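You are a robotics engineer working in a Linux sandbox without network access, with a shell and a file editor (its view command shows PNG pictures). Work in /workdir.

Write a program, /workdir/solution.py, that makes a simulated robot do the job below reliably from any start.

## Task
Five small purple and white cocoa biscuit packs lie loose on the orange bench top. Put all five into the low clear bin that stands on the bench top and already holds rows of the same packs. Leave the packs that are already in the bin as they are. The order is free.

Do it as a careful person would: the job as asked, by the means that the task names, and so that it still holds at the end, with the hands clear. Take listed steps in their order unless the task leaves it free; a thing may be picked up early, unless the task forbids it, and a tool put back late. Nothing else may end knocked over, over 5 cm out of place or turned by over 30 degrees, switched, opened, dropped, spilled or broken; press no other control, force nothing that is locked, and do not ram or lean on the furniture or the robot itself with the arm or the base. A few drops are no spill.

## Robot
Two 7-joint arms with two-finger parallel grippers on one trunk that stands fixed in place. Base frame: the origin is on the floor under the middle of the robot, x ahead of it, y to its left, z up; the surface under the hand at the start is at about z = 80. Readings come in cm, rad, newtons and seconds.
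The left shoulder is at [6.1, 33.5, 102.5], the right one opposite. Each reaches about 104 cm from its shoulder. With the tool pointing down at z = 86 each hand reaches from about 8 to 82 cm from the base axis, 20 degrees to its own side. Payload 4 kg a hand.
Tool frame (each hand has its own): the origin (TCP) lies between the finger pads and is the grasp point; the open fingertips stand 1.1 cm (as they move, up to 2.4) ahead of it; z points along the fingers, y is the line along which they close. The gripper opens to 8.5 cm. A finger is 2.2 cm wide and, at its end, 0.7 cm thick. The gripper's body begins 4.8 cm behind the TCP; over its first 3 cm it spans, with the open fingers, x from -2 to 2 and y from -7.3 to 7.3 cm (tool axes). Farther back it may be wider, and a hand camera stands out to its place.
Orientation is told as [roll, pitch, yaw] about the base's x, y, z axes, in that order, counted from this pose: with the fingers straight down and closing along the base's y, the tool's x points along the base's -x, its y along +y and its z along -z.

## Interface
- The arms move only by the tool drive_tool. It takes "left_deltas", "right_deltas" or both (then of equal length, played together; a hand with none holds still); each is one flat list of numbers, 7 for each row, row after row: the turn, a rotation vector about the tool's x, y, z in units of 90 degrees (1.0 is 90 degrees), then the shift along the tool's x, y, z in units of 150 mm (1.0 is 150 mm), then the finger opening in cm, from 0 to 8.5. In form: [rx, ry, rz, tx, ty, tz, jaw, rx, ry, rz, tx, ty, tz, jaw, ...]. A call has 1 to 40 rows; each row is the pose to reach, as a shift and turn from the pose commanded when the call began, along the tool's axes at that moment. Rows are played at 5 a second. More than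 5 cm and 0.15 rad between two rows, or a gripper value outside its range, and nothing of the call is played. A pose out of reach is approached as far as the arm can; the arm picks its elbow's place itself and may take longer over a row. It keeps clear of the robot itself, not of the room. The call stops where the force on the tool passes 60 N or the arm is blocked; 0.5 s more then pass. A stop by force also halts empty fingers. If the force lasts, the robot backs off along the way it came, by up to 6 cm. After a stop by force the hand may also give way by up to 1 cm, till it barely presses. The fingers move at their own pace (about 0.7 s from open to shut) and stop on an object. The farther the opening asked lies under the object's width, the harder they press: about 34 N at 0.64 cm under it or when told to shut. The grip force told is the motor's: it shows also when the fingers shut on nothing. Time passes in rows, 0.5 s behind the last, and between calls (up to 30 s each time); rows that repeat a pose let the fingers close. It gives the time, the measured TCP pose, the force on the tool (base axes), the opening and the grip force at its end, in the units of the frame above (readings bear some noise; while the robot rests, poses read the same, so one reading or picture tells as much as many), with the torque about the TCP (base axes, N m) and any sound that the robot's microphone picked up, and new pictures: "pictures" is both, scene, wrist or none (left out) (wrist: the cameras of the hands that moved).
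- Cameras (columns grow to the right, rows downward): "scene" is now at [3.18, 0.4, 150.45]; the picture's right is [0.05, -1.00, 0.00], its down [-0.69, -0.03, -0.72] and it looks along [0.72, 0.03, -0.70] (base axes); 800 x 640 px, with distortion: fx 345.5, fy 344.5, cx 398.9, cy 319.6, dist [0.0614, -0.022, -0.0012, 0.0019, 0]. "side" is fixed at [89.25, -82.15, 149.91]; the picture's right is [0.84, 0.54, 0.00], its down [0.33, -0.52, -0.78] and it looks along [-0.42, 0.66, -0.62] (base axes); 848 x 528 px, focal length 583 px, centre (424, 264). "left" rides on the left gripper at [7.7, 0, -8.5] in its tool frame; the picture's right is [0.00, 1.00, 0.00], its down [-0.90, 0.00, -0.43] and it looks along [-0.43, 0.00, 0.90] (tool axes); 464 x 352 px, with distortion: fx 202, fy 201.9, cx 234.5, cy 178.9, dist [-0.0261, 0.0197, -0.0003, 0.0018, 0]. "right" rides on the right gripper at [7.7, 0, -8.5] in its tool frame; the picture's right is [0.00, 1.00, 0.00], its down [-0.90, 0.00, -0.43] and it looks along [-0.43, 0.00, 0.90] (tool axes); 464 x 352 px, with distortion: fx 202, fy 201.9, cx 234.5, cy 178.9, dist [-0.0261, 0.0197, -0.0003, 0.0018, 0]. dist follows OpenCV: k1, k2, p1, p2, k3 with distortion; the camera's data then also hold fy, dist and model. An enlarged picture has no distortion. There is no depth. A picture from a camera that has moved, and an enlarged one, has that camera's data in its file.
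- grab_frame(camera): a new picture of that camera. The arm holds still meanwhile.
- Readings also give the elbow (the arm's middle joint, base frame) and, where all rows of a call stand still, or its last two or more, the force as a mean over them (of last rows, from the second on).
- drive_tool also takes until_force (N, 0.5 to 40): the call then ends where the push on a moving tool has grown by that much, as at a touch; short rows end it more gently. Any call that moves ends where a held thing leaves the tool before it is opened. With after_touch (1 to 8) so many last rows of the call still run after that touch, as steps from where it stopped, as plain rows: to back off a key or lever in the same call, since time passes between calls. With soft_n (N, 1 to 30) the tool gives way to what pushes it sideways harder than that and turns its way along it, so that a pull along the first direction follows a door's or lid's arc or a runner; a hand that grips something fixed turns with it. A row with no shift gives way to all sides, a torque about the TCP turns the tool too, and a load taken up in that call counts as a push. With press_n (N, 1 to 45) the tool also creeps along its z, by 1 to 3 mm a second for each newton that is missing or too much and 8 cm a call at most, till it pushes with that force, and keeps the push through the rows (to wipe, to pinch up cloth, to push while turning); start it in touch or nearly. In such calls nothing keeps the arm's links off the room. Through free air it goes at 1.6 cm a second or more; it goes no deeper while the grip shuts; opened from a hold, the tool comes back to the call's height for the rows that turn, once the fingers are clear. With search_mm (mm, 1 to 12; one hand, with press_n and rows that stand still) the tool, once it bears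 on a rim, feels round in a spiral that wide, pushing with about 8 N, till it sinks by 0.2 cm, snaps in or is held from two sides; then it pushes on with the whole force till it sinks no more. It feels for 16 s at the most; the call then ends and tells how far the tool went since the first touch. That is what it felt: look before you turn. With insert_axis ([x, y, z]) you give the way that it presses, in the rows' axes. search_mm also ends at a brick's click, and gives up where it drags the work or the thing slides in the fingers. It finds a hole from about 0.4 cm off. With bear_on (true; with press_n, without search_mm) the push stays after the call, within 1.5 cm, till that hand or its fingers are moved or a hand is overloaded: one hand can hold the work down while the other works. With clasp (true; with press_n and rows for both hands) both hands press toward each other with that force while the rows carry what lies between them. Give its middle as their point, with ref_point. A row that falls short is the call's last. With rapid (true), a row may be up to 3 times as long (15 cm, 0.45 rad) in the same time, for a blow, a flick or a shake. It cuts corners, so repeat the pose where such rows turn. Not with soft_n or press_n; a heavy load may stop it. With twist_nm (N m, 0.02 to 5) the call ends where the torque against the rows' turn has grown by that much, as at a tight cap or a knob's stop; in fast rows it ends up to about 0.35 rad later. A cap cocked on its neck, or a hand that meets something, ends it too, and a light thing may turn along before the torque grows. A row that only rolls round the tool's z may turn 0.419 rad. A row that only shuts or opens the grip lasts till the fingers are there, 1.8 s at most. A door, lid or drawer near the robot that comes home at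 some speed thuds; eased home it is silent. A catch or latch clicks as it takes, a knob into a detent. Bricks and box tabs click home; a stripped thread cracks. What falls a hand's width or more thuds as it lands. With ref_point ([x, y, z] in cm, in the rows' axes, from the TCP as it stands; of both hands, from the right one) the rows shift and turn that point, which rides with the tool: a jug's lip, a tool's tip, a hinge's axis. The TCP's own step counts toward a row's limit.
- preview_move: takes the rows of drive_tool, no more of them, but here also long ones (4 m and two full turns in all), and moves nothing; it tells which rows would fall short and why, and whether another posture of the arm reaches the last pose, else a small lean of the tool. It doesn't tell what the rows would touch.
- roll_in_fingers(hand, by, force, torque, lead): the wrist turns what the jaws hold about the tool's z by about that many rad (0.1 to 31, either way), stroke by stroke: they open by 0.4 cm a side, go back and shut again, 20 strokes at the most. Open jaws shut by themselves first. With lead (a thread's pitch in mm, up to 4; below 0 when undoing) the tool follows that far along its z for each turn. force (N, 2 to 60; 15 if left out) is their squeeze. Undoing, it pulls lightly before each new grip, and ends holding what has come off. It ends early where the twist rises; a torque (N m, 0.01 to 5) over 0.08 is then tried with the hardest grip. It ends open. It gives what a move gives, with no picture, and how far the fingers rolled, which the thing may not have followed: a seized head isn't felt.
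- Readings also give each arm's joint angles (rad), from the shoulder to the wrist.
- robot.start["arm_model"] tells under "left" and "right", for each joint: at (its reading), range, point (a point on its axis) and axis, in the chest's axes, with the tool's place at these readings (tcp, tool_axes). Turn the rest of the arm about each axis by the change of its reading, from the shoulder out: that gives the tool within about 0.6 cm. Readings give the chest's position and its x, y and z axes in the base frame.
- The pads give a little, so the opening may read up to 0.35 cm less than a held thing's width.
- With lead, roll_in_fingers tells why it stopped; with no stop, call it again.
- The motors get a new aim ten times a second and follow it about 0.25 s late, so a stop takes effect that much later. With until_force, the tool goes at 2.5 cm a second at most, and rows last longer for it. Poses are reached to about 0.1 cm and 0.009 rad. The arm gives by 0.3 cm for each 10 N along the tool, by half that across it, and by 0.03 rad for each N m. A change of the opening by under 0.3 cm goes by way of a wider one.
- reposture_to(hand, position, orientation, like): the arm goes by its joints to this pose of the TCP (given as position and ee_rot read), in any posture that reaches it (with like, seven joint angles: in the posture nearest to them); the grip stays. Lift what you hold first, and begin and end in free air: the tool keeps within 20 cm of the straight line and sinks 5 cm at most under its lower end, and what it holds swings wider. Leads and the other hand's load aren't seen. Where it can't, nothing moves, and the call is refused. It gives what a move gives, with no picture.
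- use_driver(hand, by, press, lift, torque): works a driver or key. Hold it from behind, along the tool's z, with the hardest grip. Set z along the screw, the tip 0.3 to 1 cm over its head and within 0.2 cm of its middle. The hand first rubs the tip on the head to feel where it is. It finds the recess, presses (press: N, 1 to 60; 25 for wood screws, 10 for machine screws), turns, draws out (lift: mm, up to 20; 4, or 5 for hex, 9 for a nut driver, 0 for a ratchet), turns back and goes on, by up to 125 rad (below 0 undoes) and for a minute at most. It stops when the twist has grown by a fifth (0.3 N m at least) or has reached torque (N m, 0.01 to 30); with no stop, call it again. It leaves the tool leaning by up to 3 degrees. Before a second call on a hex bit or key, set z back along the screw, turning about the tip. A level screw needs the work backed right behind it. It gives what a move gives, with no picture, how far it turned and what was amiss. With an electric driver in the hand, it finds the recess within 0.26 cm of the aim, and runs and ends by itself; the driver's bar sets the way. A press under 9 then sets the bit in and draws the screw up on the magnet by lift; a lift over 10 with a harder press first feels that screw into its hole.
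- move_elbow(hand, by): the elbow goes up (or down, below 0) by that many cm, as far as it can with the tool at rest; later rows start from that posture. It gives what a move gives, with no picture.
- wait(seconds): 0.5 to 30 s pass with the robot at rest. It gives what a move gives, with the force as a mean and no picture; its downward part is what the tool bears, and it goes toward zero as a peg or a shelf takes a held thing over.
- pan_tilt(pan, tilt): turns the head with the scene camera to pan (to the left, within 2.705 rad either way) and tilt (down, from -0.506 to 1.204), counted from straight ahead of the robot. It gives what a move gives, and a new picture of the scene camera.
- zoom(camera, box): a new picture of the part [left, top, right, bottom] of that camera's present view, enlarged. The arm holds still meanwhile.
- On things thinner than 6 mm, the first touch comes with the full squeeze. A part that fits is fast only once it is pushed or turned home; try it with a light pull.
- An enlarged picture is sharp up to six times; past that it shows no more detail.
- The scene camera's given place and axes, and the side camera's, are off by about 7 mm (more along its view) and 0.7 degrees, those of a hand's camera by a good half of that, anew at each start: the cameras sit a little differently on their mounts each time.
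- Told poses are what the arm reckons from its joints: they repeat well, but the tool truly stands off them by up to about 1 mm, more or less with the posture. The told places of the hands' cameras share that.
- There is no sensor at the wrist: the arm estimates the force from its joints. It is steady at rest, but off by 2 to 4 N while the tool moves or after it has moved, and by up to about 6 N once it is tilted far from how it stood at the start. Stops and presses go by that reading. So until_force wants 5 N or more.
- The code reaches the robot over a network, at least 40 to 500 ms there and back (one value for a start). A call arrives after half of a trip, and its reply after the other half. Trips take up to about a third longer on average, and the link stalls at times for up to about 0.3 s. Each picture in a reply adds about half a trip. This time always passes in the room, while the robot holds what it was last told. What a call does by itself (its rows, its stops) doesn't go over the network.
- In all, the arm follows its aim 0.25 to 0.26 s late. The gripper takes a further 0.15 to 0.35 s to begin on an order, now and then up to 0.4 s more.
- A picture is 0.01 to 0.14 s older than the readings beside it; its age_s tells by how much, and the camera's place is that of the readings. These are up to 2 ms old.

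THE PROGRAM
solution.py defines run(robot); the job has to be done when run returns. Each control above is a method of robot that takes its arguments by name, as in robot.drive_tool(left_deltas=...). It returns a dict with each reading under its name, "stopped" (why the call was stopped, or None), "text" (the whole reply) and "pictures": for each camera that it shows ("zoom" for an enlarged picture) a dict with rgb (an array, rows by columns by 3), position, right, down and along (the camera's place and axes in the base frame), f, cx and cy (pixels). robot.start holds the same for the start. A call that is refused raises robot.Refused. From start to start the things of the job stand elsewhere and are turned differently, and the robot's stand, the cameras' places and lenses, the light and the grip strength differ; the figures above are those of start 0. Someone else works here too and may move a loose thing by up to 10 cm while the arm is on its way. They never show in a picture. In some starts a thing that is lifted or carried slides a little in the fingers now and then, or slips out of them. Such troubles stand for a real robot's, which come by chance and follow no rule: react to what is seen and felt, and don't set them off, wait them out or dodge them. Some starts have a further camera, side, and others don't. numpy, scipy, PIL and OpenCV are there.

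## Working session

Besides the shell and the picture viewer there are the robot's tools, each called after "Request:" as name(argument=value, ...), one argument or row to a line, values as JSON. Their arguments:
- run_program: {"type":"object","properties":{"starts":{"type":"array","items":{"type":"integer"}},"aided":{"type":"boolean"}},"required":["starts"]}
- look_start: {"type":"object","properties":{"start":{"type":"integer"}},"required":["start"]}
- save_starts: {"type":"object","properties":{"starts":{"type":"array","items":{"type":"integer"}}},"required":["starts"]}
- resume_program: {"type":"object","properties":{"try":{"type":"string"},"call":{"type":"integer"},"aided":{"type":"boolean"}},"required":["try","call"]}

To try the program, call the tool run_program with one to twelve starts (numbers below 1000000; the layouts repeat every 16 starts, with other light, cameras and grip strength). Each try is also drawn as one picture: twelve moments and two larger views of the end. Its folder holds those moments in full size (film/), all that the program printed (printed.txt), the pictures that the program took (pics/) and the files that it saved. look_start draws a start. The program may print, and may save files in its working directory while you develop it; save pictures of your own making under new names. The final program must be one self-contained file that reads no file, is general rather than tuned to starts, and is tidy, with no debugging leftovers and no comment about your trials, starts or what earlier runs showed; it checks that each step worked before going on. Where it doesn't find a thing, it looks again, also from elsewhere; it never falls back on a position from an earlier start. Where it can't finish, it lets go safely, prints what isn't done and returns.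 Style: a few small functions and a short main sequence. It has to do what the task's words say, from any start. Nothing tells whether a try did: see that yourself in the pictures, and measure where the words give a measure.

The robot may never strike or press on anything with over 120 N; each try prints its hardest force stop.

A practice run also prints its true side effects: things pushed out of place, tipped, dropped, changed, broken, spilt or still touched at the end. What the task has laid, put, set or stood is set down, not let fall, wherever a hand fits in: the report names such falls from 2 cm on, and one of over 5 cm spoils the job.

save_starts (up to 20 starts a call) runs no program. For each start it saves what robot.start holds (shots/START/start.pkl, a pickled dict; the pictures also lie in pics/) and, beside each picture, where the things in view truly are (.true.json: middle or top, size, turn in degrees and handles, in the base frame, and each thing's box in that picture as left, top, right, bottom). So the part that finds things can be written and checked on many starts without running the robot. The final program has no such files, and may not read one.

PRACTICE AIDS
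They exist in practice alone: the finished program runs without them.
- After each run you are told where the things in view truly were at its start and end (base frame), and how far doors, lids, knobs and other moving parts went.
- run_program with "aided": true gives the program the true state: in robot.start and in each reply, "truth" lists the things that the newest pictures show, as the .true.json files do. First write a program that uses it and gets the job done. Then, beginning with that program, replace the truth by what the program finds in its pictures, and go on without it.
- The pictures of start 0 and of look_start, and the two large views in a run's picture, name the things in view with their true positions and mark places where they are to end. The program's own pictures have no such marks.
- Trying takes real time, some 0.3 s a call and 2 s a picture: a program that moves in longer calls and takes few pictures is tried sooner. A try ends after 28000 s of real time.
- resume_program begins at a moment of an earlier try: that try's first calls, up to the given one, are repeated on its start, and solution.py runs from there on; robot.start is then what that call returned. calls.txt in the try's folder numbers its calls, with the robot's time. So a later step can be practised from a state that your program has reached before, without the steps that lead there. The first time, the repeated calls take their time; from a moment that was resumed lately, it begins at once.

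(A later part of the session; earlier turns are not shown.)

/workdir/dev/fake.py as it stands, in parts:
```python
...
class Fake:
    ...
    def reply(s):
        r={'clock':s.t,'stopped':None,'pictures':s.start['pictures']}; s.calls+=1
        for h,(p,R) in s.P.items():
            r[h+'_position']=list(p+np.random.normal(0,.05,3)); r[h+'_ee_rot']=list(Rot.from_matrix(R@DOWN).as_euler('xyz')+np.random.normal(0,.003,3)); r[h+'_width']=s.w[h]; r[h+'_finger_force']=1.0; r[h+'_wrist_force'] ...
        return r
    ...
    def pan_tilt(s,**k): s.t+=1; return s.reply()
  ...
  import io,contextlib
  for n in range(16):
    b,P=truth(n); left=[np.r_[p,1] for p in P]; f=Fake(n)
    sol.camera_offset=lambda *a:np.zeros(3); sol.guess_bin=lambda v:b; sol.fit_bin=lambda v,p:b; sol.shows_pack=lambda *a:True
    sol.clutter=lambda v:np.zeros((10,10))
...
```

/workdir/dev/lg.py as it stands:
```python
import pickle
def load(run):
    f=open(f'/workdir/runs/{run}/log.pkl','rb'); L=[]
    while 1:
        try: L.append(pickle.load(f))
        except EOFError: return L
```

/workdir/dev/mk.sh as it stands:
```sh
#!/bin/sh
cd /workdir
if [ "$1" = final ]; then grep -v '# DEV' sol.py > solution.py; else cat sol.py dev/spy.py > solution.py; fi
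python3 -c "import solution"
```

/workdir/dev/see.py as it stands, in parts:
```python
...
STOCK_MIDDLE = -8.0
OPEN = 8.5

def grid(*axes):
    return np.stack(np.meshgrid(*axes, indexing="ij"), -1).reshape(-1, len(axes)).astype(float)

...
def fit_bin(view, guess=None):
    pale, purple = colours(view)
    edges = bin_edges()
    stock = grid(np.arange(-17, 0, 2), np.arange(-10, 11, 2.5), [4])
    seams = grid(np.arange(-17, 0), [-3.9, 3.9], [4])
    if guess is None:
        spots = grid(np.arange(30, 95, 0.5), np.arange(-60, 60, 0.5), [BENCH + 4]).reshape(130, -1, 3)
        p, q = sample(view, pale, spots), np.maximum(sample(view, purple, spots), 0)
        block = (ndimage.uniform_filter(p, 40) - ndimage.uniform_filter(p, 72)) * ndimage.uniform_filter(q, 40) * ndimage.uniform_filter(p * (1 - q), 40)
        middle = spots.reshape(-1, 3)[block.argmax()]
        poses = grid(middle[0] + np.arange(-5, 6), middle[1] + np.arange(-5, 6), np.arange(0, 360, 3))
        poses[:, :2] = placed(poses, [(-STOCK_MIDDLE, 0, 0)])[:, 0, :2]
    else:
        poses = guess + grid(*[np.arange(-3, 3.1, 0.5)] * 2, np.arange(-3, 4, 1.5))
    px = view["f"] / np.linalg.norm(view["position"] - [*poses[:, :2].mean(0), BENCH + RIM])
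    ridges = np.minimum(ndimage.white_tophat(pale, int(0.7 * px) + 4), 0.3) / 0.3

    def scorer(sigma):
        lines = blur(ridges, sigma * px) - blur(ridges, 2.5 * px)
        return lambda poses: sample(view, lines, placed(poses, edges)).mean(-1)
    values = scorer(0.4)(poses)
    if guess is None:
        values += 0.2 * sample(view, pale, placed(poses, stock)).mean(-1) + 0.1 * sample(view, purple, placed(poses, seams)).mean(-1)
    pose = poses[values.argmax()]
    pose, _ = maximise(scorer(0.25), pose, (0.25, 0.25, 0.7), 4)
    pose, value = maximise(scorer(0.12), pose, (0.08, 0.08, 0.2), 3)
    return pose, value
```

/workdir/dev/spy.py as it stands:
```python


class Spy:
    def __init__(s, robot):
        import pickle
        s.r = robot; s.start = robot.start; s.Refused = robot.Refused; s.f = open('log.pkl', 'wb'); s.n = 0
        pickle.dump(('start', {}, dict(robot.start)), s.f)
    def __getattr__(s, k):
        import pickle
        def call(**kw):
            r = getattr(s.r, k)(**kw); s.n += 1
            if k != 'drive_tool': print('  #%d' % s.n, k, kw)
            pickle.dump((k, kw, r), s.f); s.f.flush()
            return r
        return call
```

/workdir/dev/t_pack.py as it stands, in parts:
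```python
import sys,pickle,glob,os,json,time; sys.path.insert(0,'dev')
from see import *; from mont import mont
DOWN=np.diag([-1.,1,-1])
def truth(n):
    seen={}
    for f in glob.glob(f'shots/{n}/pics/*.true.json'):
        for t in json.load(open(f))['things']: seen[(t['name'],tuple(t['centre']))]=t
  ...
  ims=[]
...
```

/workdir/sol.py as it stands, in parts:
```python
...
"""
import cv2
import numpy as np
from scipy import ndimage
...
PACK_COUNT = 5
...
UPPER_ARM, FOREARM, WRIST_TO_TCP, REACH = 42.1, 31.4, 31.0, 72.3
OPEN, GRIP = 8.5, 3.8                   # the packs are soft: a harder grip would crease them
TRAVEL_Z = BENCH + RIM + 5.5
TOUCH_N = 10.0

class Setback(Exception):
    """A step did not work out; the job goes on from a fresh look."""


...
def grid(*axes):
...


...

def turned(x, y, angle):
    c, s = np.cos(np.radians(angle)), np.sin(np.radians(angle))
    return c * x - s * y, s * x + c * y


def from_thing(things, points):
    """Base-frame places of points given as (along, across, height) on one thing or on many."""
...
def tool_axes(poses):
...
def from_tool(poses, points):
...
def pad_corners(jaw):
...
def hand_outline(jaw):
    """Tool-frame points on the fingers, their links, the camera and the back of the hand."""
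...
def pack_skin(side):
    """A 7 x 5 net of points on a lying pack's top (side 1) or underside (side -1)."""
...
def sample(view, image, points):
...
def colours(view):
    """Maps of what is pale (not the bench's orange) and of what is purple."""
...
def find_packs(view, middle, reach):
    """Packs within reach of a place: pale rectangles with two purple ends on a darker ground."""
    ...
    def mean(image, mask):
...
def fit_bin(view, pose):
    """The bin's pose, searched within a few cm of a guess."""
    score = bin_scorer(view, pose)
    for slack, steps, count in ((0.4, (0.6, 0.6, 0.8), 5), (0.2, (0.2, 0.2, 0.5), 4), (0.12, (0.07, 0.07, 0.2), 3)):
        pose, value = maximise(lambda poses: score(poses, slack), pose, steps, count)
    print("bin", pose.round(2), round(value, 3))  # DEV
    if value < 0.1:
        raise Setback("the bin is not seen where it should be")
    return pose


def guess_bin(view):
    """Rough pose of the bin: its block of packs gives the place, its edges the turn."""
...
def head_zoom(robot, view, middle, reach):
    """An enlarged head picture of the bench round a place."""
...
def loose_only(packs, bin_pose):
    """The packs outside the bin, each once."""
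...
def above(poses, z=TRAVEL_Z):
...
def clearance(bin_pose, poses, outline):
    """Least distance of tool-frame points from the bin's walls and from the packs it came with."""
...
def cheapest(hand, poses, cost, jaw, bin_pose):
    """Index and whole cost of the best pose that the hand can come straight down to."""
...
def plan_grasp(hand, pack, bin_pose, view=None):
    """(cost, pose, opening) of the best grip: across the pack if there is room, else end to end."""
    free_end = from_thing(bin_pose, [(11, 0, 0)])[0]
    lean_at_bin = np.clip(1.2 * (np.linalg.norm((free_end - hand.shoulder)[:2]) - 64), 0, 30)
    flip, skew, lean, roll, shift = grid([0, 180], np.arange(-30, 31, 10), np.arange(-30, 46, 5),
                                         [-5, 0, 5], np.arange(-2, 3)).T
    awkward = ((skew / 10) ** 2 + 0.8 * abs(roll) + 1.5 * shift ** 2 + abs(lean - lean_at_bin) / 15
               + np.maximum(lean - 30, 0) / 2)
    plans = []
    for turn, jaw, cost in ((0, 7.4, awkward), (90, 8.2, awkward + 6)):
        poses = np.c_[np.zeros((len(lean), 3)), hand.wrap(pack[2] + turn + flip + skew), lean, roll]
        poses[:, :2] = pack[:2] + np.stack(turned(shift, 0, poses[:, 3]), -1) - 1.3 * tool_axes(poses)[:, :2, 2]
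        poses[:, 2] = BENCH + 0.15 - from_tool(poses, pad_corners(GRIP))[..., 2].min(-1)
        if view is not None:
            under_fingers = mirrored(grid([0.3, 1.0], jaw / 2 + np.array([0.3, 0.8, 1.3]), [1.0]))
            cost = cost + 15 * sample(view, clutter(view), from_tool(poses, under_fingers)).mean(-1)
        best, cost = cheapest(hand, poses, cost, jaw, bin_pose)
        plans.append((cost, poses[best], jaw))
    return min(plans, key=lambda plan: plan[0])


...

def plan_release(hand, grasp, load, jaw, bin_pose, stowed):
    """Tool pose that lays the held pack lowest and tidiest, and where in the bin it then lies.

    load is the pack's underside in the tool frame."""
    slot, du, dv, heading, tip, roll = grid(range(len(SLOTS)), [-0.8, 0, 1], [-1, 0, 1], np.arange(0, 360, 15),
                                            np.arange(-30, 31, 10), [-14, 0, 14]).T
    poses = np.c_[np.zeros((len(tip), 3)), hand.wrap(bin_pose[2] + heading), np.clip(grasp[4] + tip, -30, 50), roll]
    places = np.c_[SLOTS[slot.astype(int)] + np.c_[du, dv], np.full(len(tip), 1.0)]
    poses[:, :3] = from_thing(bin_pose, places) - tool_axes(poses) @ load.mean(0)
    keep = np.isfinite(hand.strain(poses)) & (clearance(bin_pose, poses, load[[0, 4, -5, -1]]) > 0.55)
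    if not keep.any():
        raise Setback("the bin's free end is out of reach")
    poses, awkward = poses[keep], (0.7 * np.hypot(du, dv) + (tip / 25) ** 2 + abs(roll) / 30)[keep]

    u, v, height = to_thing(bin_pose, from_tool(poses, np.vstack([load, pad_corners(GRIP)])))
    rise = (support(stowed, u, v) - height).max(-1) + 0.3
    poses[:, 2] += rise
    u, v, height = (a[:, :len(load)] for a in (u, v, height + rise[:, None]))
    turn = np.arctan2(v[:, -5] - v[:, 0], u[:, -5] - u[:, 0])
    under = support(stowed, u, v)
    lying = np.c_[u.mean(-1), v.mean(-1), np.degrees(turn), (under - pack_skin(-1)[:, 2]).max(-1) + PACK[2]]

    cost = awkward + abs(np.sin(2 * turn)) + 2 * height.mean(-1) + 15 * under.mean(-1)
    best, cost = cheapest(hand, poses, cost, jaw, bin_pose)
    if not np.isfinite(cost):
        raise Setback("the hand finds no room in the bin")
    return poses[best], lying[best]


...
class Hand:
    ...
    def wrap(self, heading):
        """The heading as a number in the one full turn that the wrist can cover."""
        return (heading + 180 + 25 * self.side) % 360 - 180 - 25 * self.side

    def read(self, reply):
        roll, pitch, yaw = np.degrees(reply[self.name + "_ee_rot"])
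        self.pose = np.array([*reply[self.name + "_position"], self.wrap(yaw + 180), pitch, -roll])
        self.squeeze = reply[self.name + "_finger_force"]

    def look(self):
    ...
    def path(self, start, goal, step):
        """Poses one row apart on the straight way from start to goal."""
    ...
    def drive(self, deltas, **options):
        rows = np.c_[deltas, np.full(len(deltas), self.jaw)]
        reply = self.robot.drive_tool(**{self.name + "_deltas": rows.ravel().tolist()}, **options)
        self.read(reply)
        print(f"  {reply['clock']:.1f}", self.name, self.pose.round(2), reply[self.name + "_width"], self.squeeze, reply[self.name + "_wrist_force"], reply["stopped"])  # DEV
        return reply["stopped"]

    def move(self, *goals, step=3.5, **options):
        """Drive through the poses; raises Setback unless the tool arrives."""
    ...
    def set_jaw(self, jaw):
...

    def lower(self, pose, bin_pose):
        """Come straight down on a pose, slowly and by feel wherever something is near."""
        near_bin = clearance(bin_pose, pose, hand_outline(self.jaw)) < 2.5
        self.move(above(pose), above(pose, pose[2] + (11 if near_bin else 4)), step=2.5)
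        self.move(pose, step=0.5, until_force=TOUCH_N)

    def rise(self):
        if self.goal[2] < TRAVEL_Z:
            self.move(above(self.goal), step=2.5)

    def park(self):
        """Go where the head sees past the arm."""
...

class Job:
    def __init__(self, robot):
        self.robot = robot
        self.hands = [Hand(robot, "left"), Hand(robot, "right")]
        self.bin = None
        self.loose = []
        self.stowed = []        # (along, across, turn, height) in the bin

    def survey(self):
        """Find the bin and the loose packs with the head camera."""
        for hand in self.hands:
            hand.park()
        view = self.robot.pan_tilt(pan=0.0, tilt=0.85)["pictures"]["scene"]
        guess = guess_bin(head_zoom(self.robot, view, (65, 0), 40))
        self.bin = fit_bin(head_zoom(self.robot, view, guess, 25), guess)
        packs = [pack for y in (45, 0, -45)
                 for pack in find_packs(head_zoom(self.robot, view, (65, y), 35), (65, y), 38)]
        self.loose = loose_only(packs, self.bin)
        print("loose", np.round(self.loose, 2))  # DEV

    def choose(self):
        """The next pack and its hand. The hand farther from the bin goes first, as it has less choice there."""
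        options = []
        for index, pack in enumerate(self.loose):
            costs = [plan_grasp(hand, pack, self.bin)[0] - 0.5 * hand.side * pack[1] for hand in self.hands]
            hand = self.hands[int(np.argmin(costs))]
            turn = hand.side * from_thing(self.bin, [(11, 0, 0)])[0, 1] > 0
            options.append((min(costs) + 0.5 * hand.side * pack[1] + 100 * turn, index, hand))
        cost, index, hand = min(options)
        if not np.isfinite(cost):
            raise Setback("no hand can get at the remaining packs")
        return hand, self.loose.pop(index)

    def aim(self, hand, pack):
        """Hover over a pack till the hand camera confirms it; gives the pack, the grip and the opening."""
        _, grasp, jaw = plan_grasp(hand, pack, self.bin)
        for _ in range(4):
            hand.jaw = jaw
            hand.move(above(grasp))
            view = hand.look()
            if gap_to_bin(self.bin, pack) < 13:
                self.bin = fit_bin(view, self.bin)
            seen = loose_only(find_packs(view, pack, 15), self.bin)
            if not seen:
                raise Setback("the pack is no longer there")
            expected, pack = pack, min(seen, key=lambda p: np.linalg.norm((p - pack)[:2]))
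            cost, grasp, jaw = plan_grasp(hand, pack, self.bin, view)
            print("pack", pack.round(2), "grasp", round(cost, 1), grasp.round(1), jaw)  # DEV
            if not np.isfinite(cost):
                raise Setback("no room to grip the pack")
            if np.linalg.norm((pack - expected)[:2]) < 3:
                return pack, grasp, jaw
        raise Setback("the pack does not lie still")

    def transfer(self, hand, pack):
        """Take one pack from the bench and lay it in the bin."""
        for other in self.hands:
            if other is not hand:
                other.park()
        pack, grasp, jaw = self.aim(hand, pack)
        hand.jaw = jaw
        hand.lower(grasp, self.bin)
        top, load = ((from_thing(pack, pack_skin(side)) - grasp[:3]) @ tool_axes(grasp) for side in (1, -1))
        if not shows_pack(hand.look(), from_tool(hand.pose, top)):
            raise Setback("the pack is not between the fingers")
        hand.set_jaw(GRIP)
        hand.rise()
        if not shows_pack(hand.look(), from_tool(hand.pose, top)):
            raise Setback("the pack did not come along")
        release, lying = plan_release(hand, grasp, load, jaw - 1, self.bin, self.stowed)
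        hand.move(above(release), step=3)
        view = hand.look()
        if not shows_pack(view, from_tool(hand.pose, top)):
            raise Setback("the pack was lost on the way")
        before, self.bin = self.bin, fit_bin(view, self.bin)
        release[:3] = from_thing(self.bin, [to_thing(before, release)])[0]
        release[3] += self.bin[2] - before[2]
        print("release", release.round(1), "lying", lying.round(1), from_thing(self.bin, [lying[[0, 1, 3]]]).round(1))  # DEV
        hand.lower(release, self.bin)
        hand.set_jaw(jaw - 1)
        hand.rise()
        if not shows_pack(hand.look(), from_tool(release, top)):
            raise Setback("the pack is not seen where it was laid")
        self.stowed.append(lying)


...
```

View /workdir/v/a.png

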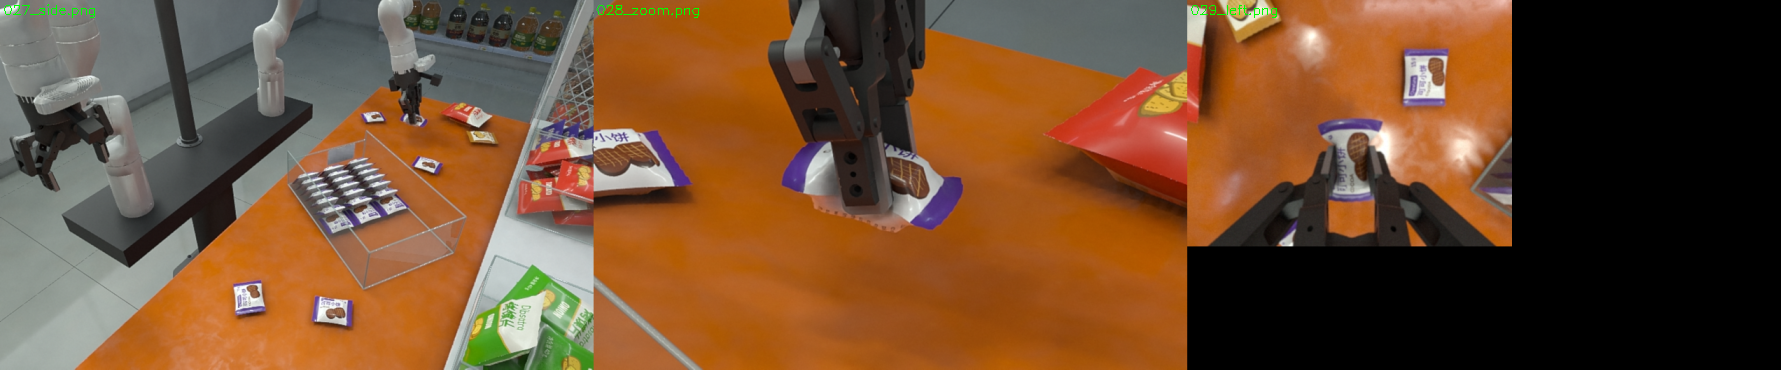

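```bash
cd /workdir && python3 - <<'E'
s=open('sol.py').read()
s=s.replace('''OPEN, GRIP = 8.5, 3.8                   # the packs are soft: a harder grip would crease them
''','''OPEN = 8.5
ACROSS, END_TO_END = (7.4, 3.0), (8.2, 4.0)     # opening and grip; the packs are soft bags
HELD_N = 0.45
''')
s=s.replace('''import cv2
''','''from collections import namedtuple

import cv2
''',1)
s=s.replace('''

class Setback(Exception):''','''
Grasp = namedtuple("Grasp", "cost pose opening grip")


class Setback(Exception):''')
s=s.replace('''    """(cost, pose, opening) of the best grip: across the pack if there is room, else end to end."""''','''    """The best Grasp: across the pack if there is room, else end to end."""''')
s=s.replace("for turn, jaw, cost in ((0, 7.4, awkward), (90, 8.2, awkward + 6)):","for turn, (jaw, grip), cost in ((0, ACROSS, awkward), (90, END_TO_END, awkward + 6)):")
s=s.replace("BENCH + 0.15 - from_tool(poses, pad_corners(GRIP))","BENCH + 0.15 - from_tool(poses, pad_corners(grip))")
s=s.replace('''        plans.append((cost, poses[best], jaw))
    return min(plans, key=lambda plan: plan[0])''','''        plans.append(Grasp(cost, poses[best], jaw, grip))
    return min(plans, key=lambda plan: plan.cost)''')
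s=s.replace('''def plan_release(hand, grasp, load, jaw, bin_pose, stowed):
    """Tool pose that lays the held pack lowest and tidiest, and where in the bin it then lies.

    load is the pack's underside in the tool frame."""
''','''def plan_release(hand, pack, grasp, bin_pose, stowed):
    """Tool pose that lays the held pack lowest and tidiest, and where in the bin it then lies."""
    load = (from_thing(pack, pack_skin(-1)) - grasp.pose[:3]) @ tool_axes(grasp.pose)
''')
s=s.replace("np.clip(grasp[4] + tip, -30, 50), roll]","lean, roll]")
s=s.replace("    poses = np.c_[np.zeros((len(tip), 3)), hand.wrap(bin_pose[2] + heading)","    lean = np.clip(grasp.pose[4] + tip, -30, 50)\n    poses = np.c_[np.zeros((len(tip), 3)), hand.wrap(bin_pose[2] + heading)")
s=s.replace("np.vstack([load, pad_corners(GRIP)])","np.vstack([load, pad_corners(grasp.grip)])")
s=s.replace('''    best, cost = cheapest(hand, poses, cost, jaw, bin_pose)
    if not np''','''    best, cost = cheapest(hand, poses, cost, grasp.opening - 1, bin_pose)
    if not np''')
s=s.replace('''        self.pose = np.array([*reply[self.name + "_position"], self.wrap(yaw + 180), pitch, -roll])
''','''        wound = -self.side * np.degrees(reply[self.name + "_joint angles"][6])
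        self.pose = np.array([*reply[self.name + "_position"], wrap(yaw + 180, wound), pitch, -roll])
''')
s=s.replace('''        return (heading + 180 + 25 * self.side) % 360 - 180 - 25 * self.side
''','''        return wrap(heading, -25 * self.side)
''')
s=s.replace('''def turned(x, y, angle):''','''def wrap(angle, middle=0, turn=360):
    return (angle - middle + turn / 2) % turn + middle - turn / 2


def turned(x, y, angle):''')
a=s.index("    def lower(self, pose, bin_pose):"); b=s.index("    def rise(self):")
s=s[:a]+'''    def holds(self):
        """Whether the fingers feel a pack; a slack grip is tightened once."""
        if self.squeeze < HELD_N:
            self.set_jaw(max(self.jaw - 0.6, 1.8))
        return self.squeeze >= HELD_N

    def approach(self, pose, bin_pose):
        """Come straight down toward a pose, as far as nothing is near."""
        near_bin = clearance(bin_pose, pose, hand_outline(self.jaw)) < 2.5
        self.move(above(pose), above(pose, pose[2] + (10 if near_bin else 4)), step=2.5)

    def settle(self, pose):
        """Go the last of the way slowly and by feel."""
        self.move(pose, step=0.5, until_force=TOUCH_N)

'''+s[b:]
a=s.index("class Job:")
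s=s[:a]+'''class Job:
    def __init__(self, robot):
        self.robot = robot
        self.hands = [Hand(robot, "left"), Hand(robot, "right")]
        self.head = robot.pan_tilt(pan=0.0, tilt=0.85)["pictures"]["scene"]
        self.bin = self.bin_by_head = None
        self.loose = []
        self.stowed = []        # (along, across, turn, height) in the bin

    def clear_way(self, hand):
        for other in self.hands:
            if other is not hand:
                other.park()

    def bin_is_in_place(self):
        if self.bin is None:
            return False
        pose, score = fit_bin(head_zoom(self.robot, self.head, self.bin, 25), self.bin_by_head)
        return score > 0.1 and abs(pose - self.bin_by_head).max() < 1

    def locate_bin(self, hand):
        """Find the bin with the head, then measure it from above with the more exact hand camera."""
        guess = guess_bin(head_zoom(self.robot, self.head, (65, 0), 40))
        rough, _ = fit_bin(head_zoom(self.robot, self.head, guess, 25), guess)
        hand.move(np.array([rough[0] - 9, rough[1] + 5 * hand.side, 112, 0, 25, 0]))
        exact, score = fit_bin(hand.look(), rough)
        if score < 0.1:
            raise Setback("the bin is not found")
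        self.bin, self.bin_by_head = exact, rough

    def survey(self):
        """Find the loose packs and the bin."""
        self.clear_way(None)
        packs = [pack for y in (45, 0, -45)
                 for pack in find_packs(head_zoom(self.robot, self.head, (65, y), 35), (65, y), 38)]
        if not self.bin_is_in_place():
            self.locate_bin(self.hands[0])
        self.loose = loose_only(packs, self.bin)
        print("loose", np.round(self.loose, 2).tolist())  # DEV

    def choose(self):
        """The next pack and its hand. The hand farther from the bin goes first, as it has less choice there."""
        options = []
        for index, pack in enumerate(self.loose):
            costs = [plan_grasp(hand, pack, self.bin).cost - 0.5 * hand.side * pack[1] for hand in self.hands]
            hand = self.hands[int(np.argmin(costs))]
            turn = hand.side * from_thing(self.bin, [(11, 0, 0)])[0, 1] > 0
            options.append((min(costs) + 0.5 * hand.side * pack[1] + 100 * turn, index, hand))
        cost, index, hand = min(options)
        if not np.isfinite(cost):
            raise Setback("no hand can get at the remaining packs")
        return hand, self.loose.pop(index)

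    def nearest_pack(self, view, expected, reach):
        seen = loose_only(find_packs(view, expected, reach), self.bin)
        print("seen", np.round(seen, 2).tolist())  # DEV
        if not seen:
            raise Setback("the pack is no longer there")
        return min(seen, key=lambda pack: distance(pack, expected))

    def confirm(self, hand, pack):
        seen = self.nearest_pack(hand.look(), pack, 10)
        if distance(seen, pack) > 1 or abs(wrap(seen[2] - pack[2], turn=180)) > 15:
            raise Setback("the pack has moved")

    def aim(self, hand, pack):
        """Hover over a pack till the hand camera has it right below; gives the pack and its Grasp."""
        grasp = plan_grasp(hand, pack, self.bin)
        for _ in range(4):
            hand.jaw = grasp.opening
            hand.move(above(grasp.pose))
            view = hand.look()
            expected, pack = pack, self.nearest_pack(view, pack, 15)
            grasp = plan_grasp(hand, pack, self.bin, view)
            print("grasp", round(grasp.cost, 1), grasp.pose.round(1).tolist(), grasp.opening)  # DEV
            if not np.isfinite(grasp.cost):
                raise Setback("no room to grip the pack")
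            if distance(pack, expected) < 3:
                return pack, grasp
        raise Setback("the pack does not lie still")

    def pick(self, hand, pack, grasp):
        hand.jaw = grasp.opening
        hand.approach(grasp.pose, self.bin)
        self.confirm(hand, pack)
        hand.settle(grasp.pose)
        self.confirm(hand, pack)
        hand.set_jaw(grasp.grip)
        hand.holds()
        hand.rise()
        hand.look()  # DEV
        if not hand.holds():
            raise Setback("the pack did not come along")

    def place(self, hand, pack, grasp):
        release, lying = plan_release(hand, pack, grasp, self.bin, self.stowed)
        hand.move(above(release), step=3)
        if not self.bin_is_in_place():
            self.locate_bin(hand)
            release, lying = plan_release(hand, pack, grasp, self.bin, self.stowed)
        print("release", release.round(1).tolist(), "lying", lying.round(1), from_thing(self.bin, [lying[[0, 1, 3]]]).round(1))  # DEV
        hand.look()  # DEV
        if not hand.holds():
            raise Setback("the pack was lost on the way")
        hand.approach(release, self.bin)
        hand.settle(release)
        hand.look()  # DEV
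        if not hand.holds():
            print("the pack was lost over its place")  # DEV
        hand.set_jaw(grasp.opening - 1)
        hand.rise()
        if not shows_pack(hand.look(), from_thing(self.bin, [lying[[0, 1, 3]]])[0]):
            raise Setback("the pack is not seen where it was laid")
        self.stowed.append(lying)

    def transfer(self, hand, pack):
        """Take one pack from the bench and lay it in the bin."""
        self.clear_way(hand)
        pack, grasp = self.aim(hand, pack)
        self.pick(hand, pack, grasp)
        self.place(hand, pack, grasp)


def distance(a, b):
    return np.hypot(a[0] - b[0], a[1] - b[1])


def shows_pack(view, middle):
    """Whether a pack covers the bench round a place."""
    share = (sample(view, colours(view)[0], middle + grid(range(-2, 3), range(-2, 3), [1])) > 0.7).mean()
    print("shows", round(share, 2))  # DEV
    return share > 0.4


def run(robot):
    robot = Spy(robot)  # DEV
    job = Job(robot)
    for _ in range(2 * PACK_COUNT):
        try:
            if not job.loose:
                job.survey()
            if not job.loose:
                break
            job.transfer(*job.choose())
        except (Setback, robot.Refused) as trouble:
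            print("Looking again:", trouble)
            job.loose = []
    print(f"{len(job.stowed)} of {PACK_COUNT} packs were laid in the bin.")
'''
s=s.replace('''    if value < 0.1:
        raise Setback("the bin is not seen where it should be")
    return pose
''','''    return pose, value
''').replace('''"""The bin's pose, searched within a few cm of a guess."""''','''"""The bin's pose and its score, searched within a few cm of a guess."""''')
s=s.replace("self.name, self.pose.round(2),","self.name, self.pose.round(1).tolist(),")
open('sol.py','w').write(s)
E
python3 - <<'E'
import sys; sys.path[:0]=['/workdir','/workdir/dev']
import numpy as np, pickle, glob, sol
from lg import load
from sol import *
for f in sorted(glob.glob('shots/*/start.pkl'),key=lambda f:int(f.split('/')[1])):
    s=pickle.load(open(f,'rb')); o=[]
    for n in ('left','right'):
        h=Hand.__new__(Hand); h.name=n; h.side=1 if n=='left' else -1; h.read(s); o+=[h.pose[:4].round().tolist(),np.round(s[n+'_joint angles'],1).tolist()]
    if int(f.split('/')[1])<20: print(f.split('/')[1],o)
L=load('005_start0'); off={'left':[0.376, 0.031, 0.047],'right':[-0.056, -0.3, -0.161]}
for i in (15,30,45,60,76,91):
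    n=L[i][1]['camera']; h=Hand.__new__(Hand); h.name=n; h.side=1 if n=='left' else -1; h.read(L[i-1][2]); v=L[i][2]['pictures'][n]; v=dict(v,position=v['position']+tool_axes(h.pose)@off[n])
    print(i,np.round(find_packs(v,h.pose,10),2))
E
```

```text
0 [[43.0, 15.0, 114.0, -180.0], [0.1, 0.3, -0.5, 1.3, 0.1, 1.6, 2.6], [44.0, -14.0, 111.0, 180.0], [0.0, 0.3, -0.6, 1.3, 0.2, 1.5, 2.5]]
1 [[34.0, 15.0, 120.0, -180.0], [0.4, 0.1, -0.1, 1.3, 0.0, 1.8, 2.6], [32.0, -20.0, 121.0, 180.0], [1.0, -0.0, 0.5, 1.4, 0.0, 1.8, 2.6]]
2 [[41.0, 21.0, 114.0, -180.0], [-0.5, 0.3, -1.1, 1.4, 0.2, 1.6, 2.6], [33.0, -55.0, 116.0, -180.0], [-0.6, 0.1, 0.1, 1.4, -0.0, 1.6, -2.4]]
3 [[35.0, 14.0, 118.0, -180.0], [0.5, 0.1, -0.0, 1.3, 0.0, 1.7, 2.6], [31.0, -57.0, 116.0, -180.0], [-0.8, 0.1, 0.0, 1.4, -0.0, 1.6, -2.4]]
4 [[35.0, 14.0, 117.0, -180.0], [0.5, 0.1, -0.0, 1.4, 0.0, 1.7, 2.6], [34.0, -16.0, 121.0, 180.0], [0.5, 0.0, -0.1, 1.3, 0.0, 1.8, 2.6]]
5 [[35.0, 13.0, 119.0, -180.0], [0.5, 0.1, -0.2, 1.3, 0.0, 1.8, 2.5], [43.0, -17.0, 115.0, 180.0], [-0.0, 0.2, -0.6, 1.3, 0.1, 1.7, 2.6]]
6 [[35.0, 15.0, 117.0, -180.0], [0.6, 0.1, -0.0, 1.4, 0.0, 1.7, 2.6], [40.0, -22.0, 116.0, 180.0], [-0.6, 0.3, -1.2, 1.4, 0.2, 1.7, 2.6]]
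7 [[35.0, 13.0, 116.0, -180.0], [0.4, 0.1, -0.2, 1.4, 0.0, 1.7, 2.5], [41.0, -21.0, 116.0, 180.0], [-0.5, 0.3, -1.1, 1.3, 0.2, 1.7, 2.6]]
8 [[37.0, 27.0, 118.0, -180.0], [0.1, 0.0, -0.1, 1.4, 0.0, 1.7, 3.0], [45.0, -60.0, 111.0, -180.0], [-0.3, 0.4, 0.6, 1.2, -0.2, 1.6, -2.4]]
9 [[42.0, 18.0, 115.0, -180.0], [0.1, 0.2, -0.4, 1.3, 0.1, 1.6, 2.7], [33.0, -17.0, 122.0, 180.0], [0.5, 0.0, -0.0, 1.3, 0.0, 1.8, 2.6]]
10 [[41.0, 21.0, 117.0, -180.0], [-0.1, 0.2, -0.5, 1.3, 0.1, 1.7, 2.7], [35.0, -15.0, 120.0, 180.0], [0.6, 0.1, 0.0, 1.3, -0.0, 1.8, 2.6]]
11 [[44.0, 14.0, 114.0, -180.0], [0.2, 0.3, -0.4, 1.2, 0.1, 1.6, 2.6], [41.0, -20.0, 114.0, 180.0], [-0.3, 0.2, -0.8, 1.4, 0.2, 1.6, 2.6]]
12 [[42.0, 18.0, 115.0, -180.0], [0.0, 0.2, -0.5, 1.3, 0.1, 1.6, 2.7], [35.0, -14.0, 116.0, 180.0], [0.4, 0.1, -0.2, 1.4, 0.0, 1.7, 2.6]]
13 [[33.0, 17.0, 119.0, -180.0], [0.5, 0.0, 0.0, 1.4, 0.0, 1.7, 2.6], [35.0, -14.0, 116.0, 180.0], [0.1, 0.1, -0.5, 1.4, 0.0, 1.7, 2.5]]
14 [[36.0, 12.0, 117.0, -180.0], [0.5, 0.1, -0.1, 1.3, 0.0, 1.7, 2.5], [44.0, -14.0, 114.0, 180.0], [0.1, 0.3, -0.6, 1.3, 0.2, 1.6, 2.5]]
15 [[35.0, 14.0, 117.0, -180.0], [0.5, 0.1, -0.1, 1.4, 0.0, 1.7, 2.6], [42.0, -18.0, 115.0, 180.0], [-0.0, 0.2, -0.5, 1.3, 0.1, 1.7, 2.6]]
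16 [[42.0, 18.0, 115.0, -180.0], [0.0, 0.2, -0.5, 1.3, 0.1, 1.6, 2.7], [31.0, -57.0, 117.0, -180.0], [-0.4, 0.1, 0.4, 1.4, -0.0, 1.7, -2.3]]
17 [[36.0, 10.0, 115.0, -180.0], [0.6, 0.2, -0.1, 1.3, 0.0, 1.6, 2.5], [30.0, -59.0, 119.0, -180.0], [-0.2, 0.1, 0.7, 1.3, -0.1, 1.7, -2.2]]
18 [[32.0, 20.0, 123.0, -180.0], [1.5, -0.1, 1.0, 1.3, 0.1, 1.9, 2.6], [44.0, -14.0, 114.0, 180.0], [0.1, 0.3, -0.5, 1.2, 0.2, 1.6, 2.5]]
19 [[41.0, 21.0, 116.0, -180.0], [-0.0, 0.2, -0.5, 1.3, 0.1, 1.7, 2.7], [31.0, -57.0, 111.0, -180.0], [-0.8, 0.1, -0.0, 1.6, 0.0, 1.5, -2.4]]
15 [[61.17 30.    0.    0.6 ]
 [69.97 20.1   0.    0.36]
 [69.97 20.2   0.    0.36]]
30 [[61.04 30.07  0.    0.57]]
45 [[70.16 19.96  0.    0.64]]
60 [[45.42 37.46 40.    0.61]]
76 [[ 70.13 -37.86  24.     0.54]]
91 [[ 54.37 -43.93 132.     0.6 ]]
```

```bash
cd /workdir && sed -i 's/sol.fit_bin=lambda v,p:b;/sol.fit_bin=lambda v,p:(b,1);/; s/r\[h+._wrist_force.\]=\[0,0,0\]/r[h+"_wrist_force"]=[0,0,0]; r[h+"_joint angles"]=[0]*7/; s/for n in range(16):/for n in (0,2,9):/' dev/fake.py && python3 dev/fake.py && dev/mk.sh
```

```text
Traceback (most recent call last):
  File "/workdir/dev/fake.py", line 38, in <module>
    with contextlib.redirect_stdout(o): sol.run(f)
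                                        ~~~~~~~^^^
  File "/workdir/sol.py", line 606, in run
    robot = Spy(robot)  # DEV
            ^^^
NameError: name 'Spy' is not defined
```

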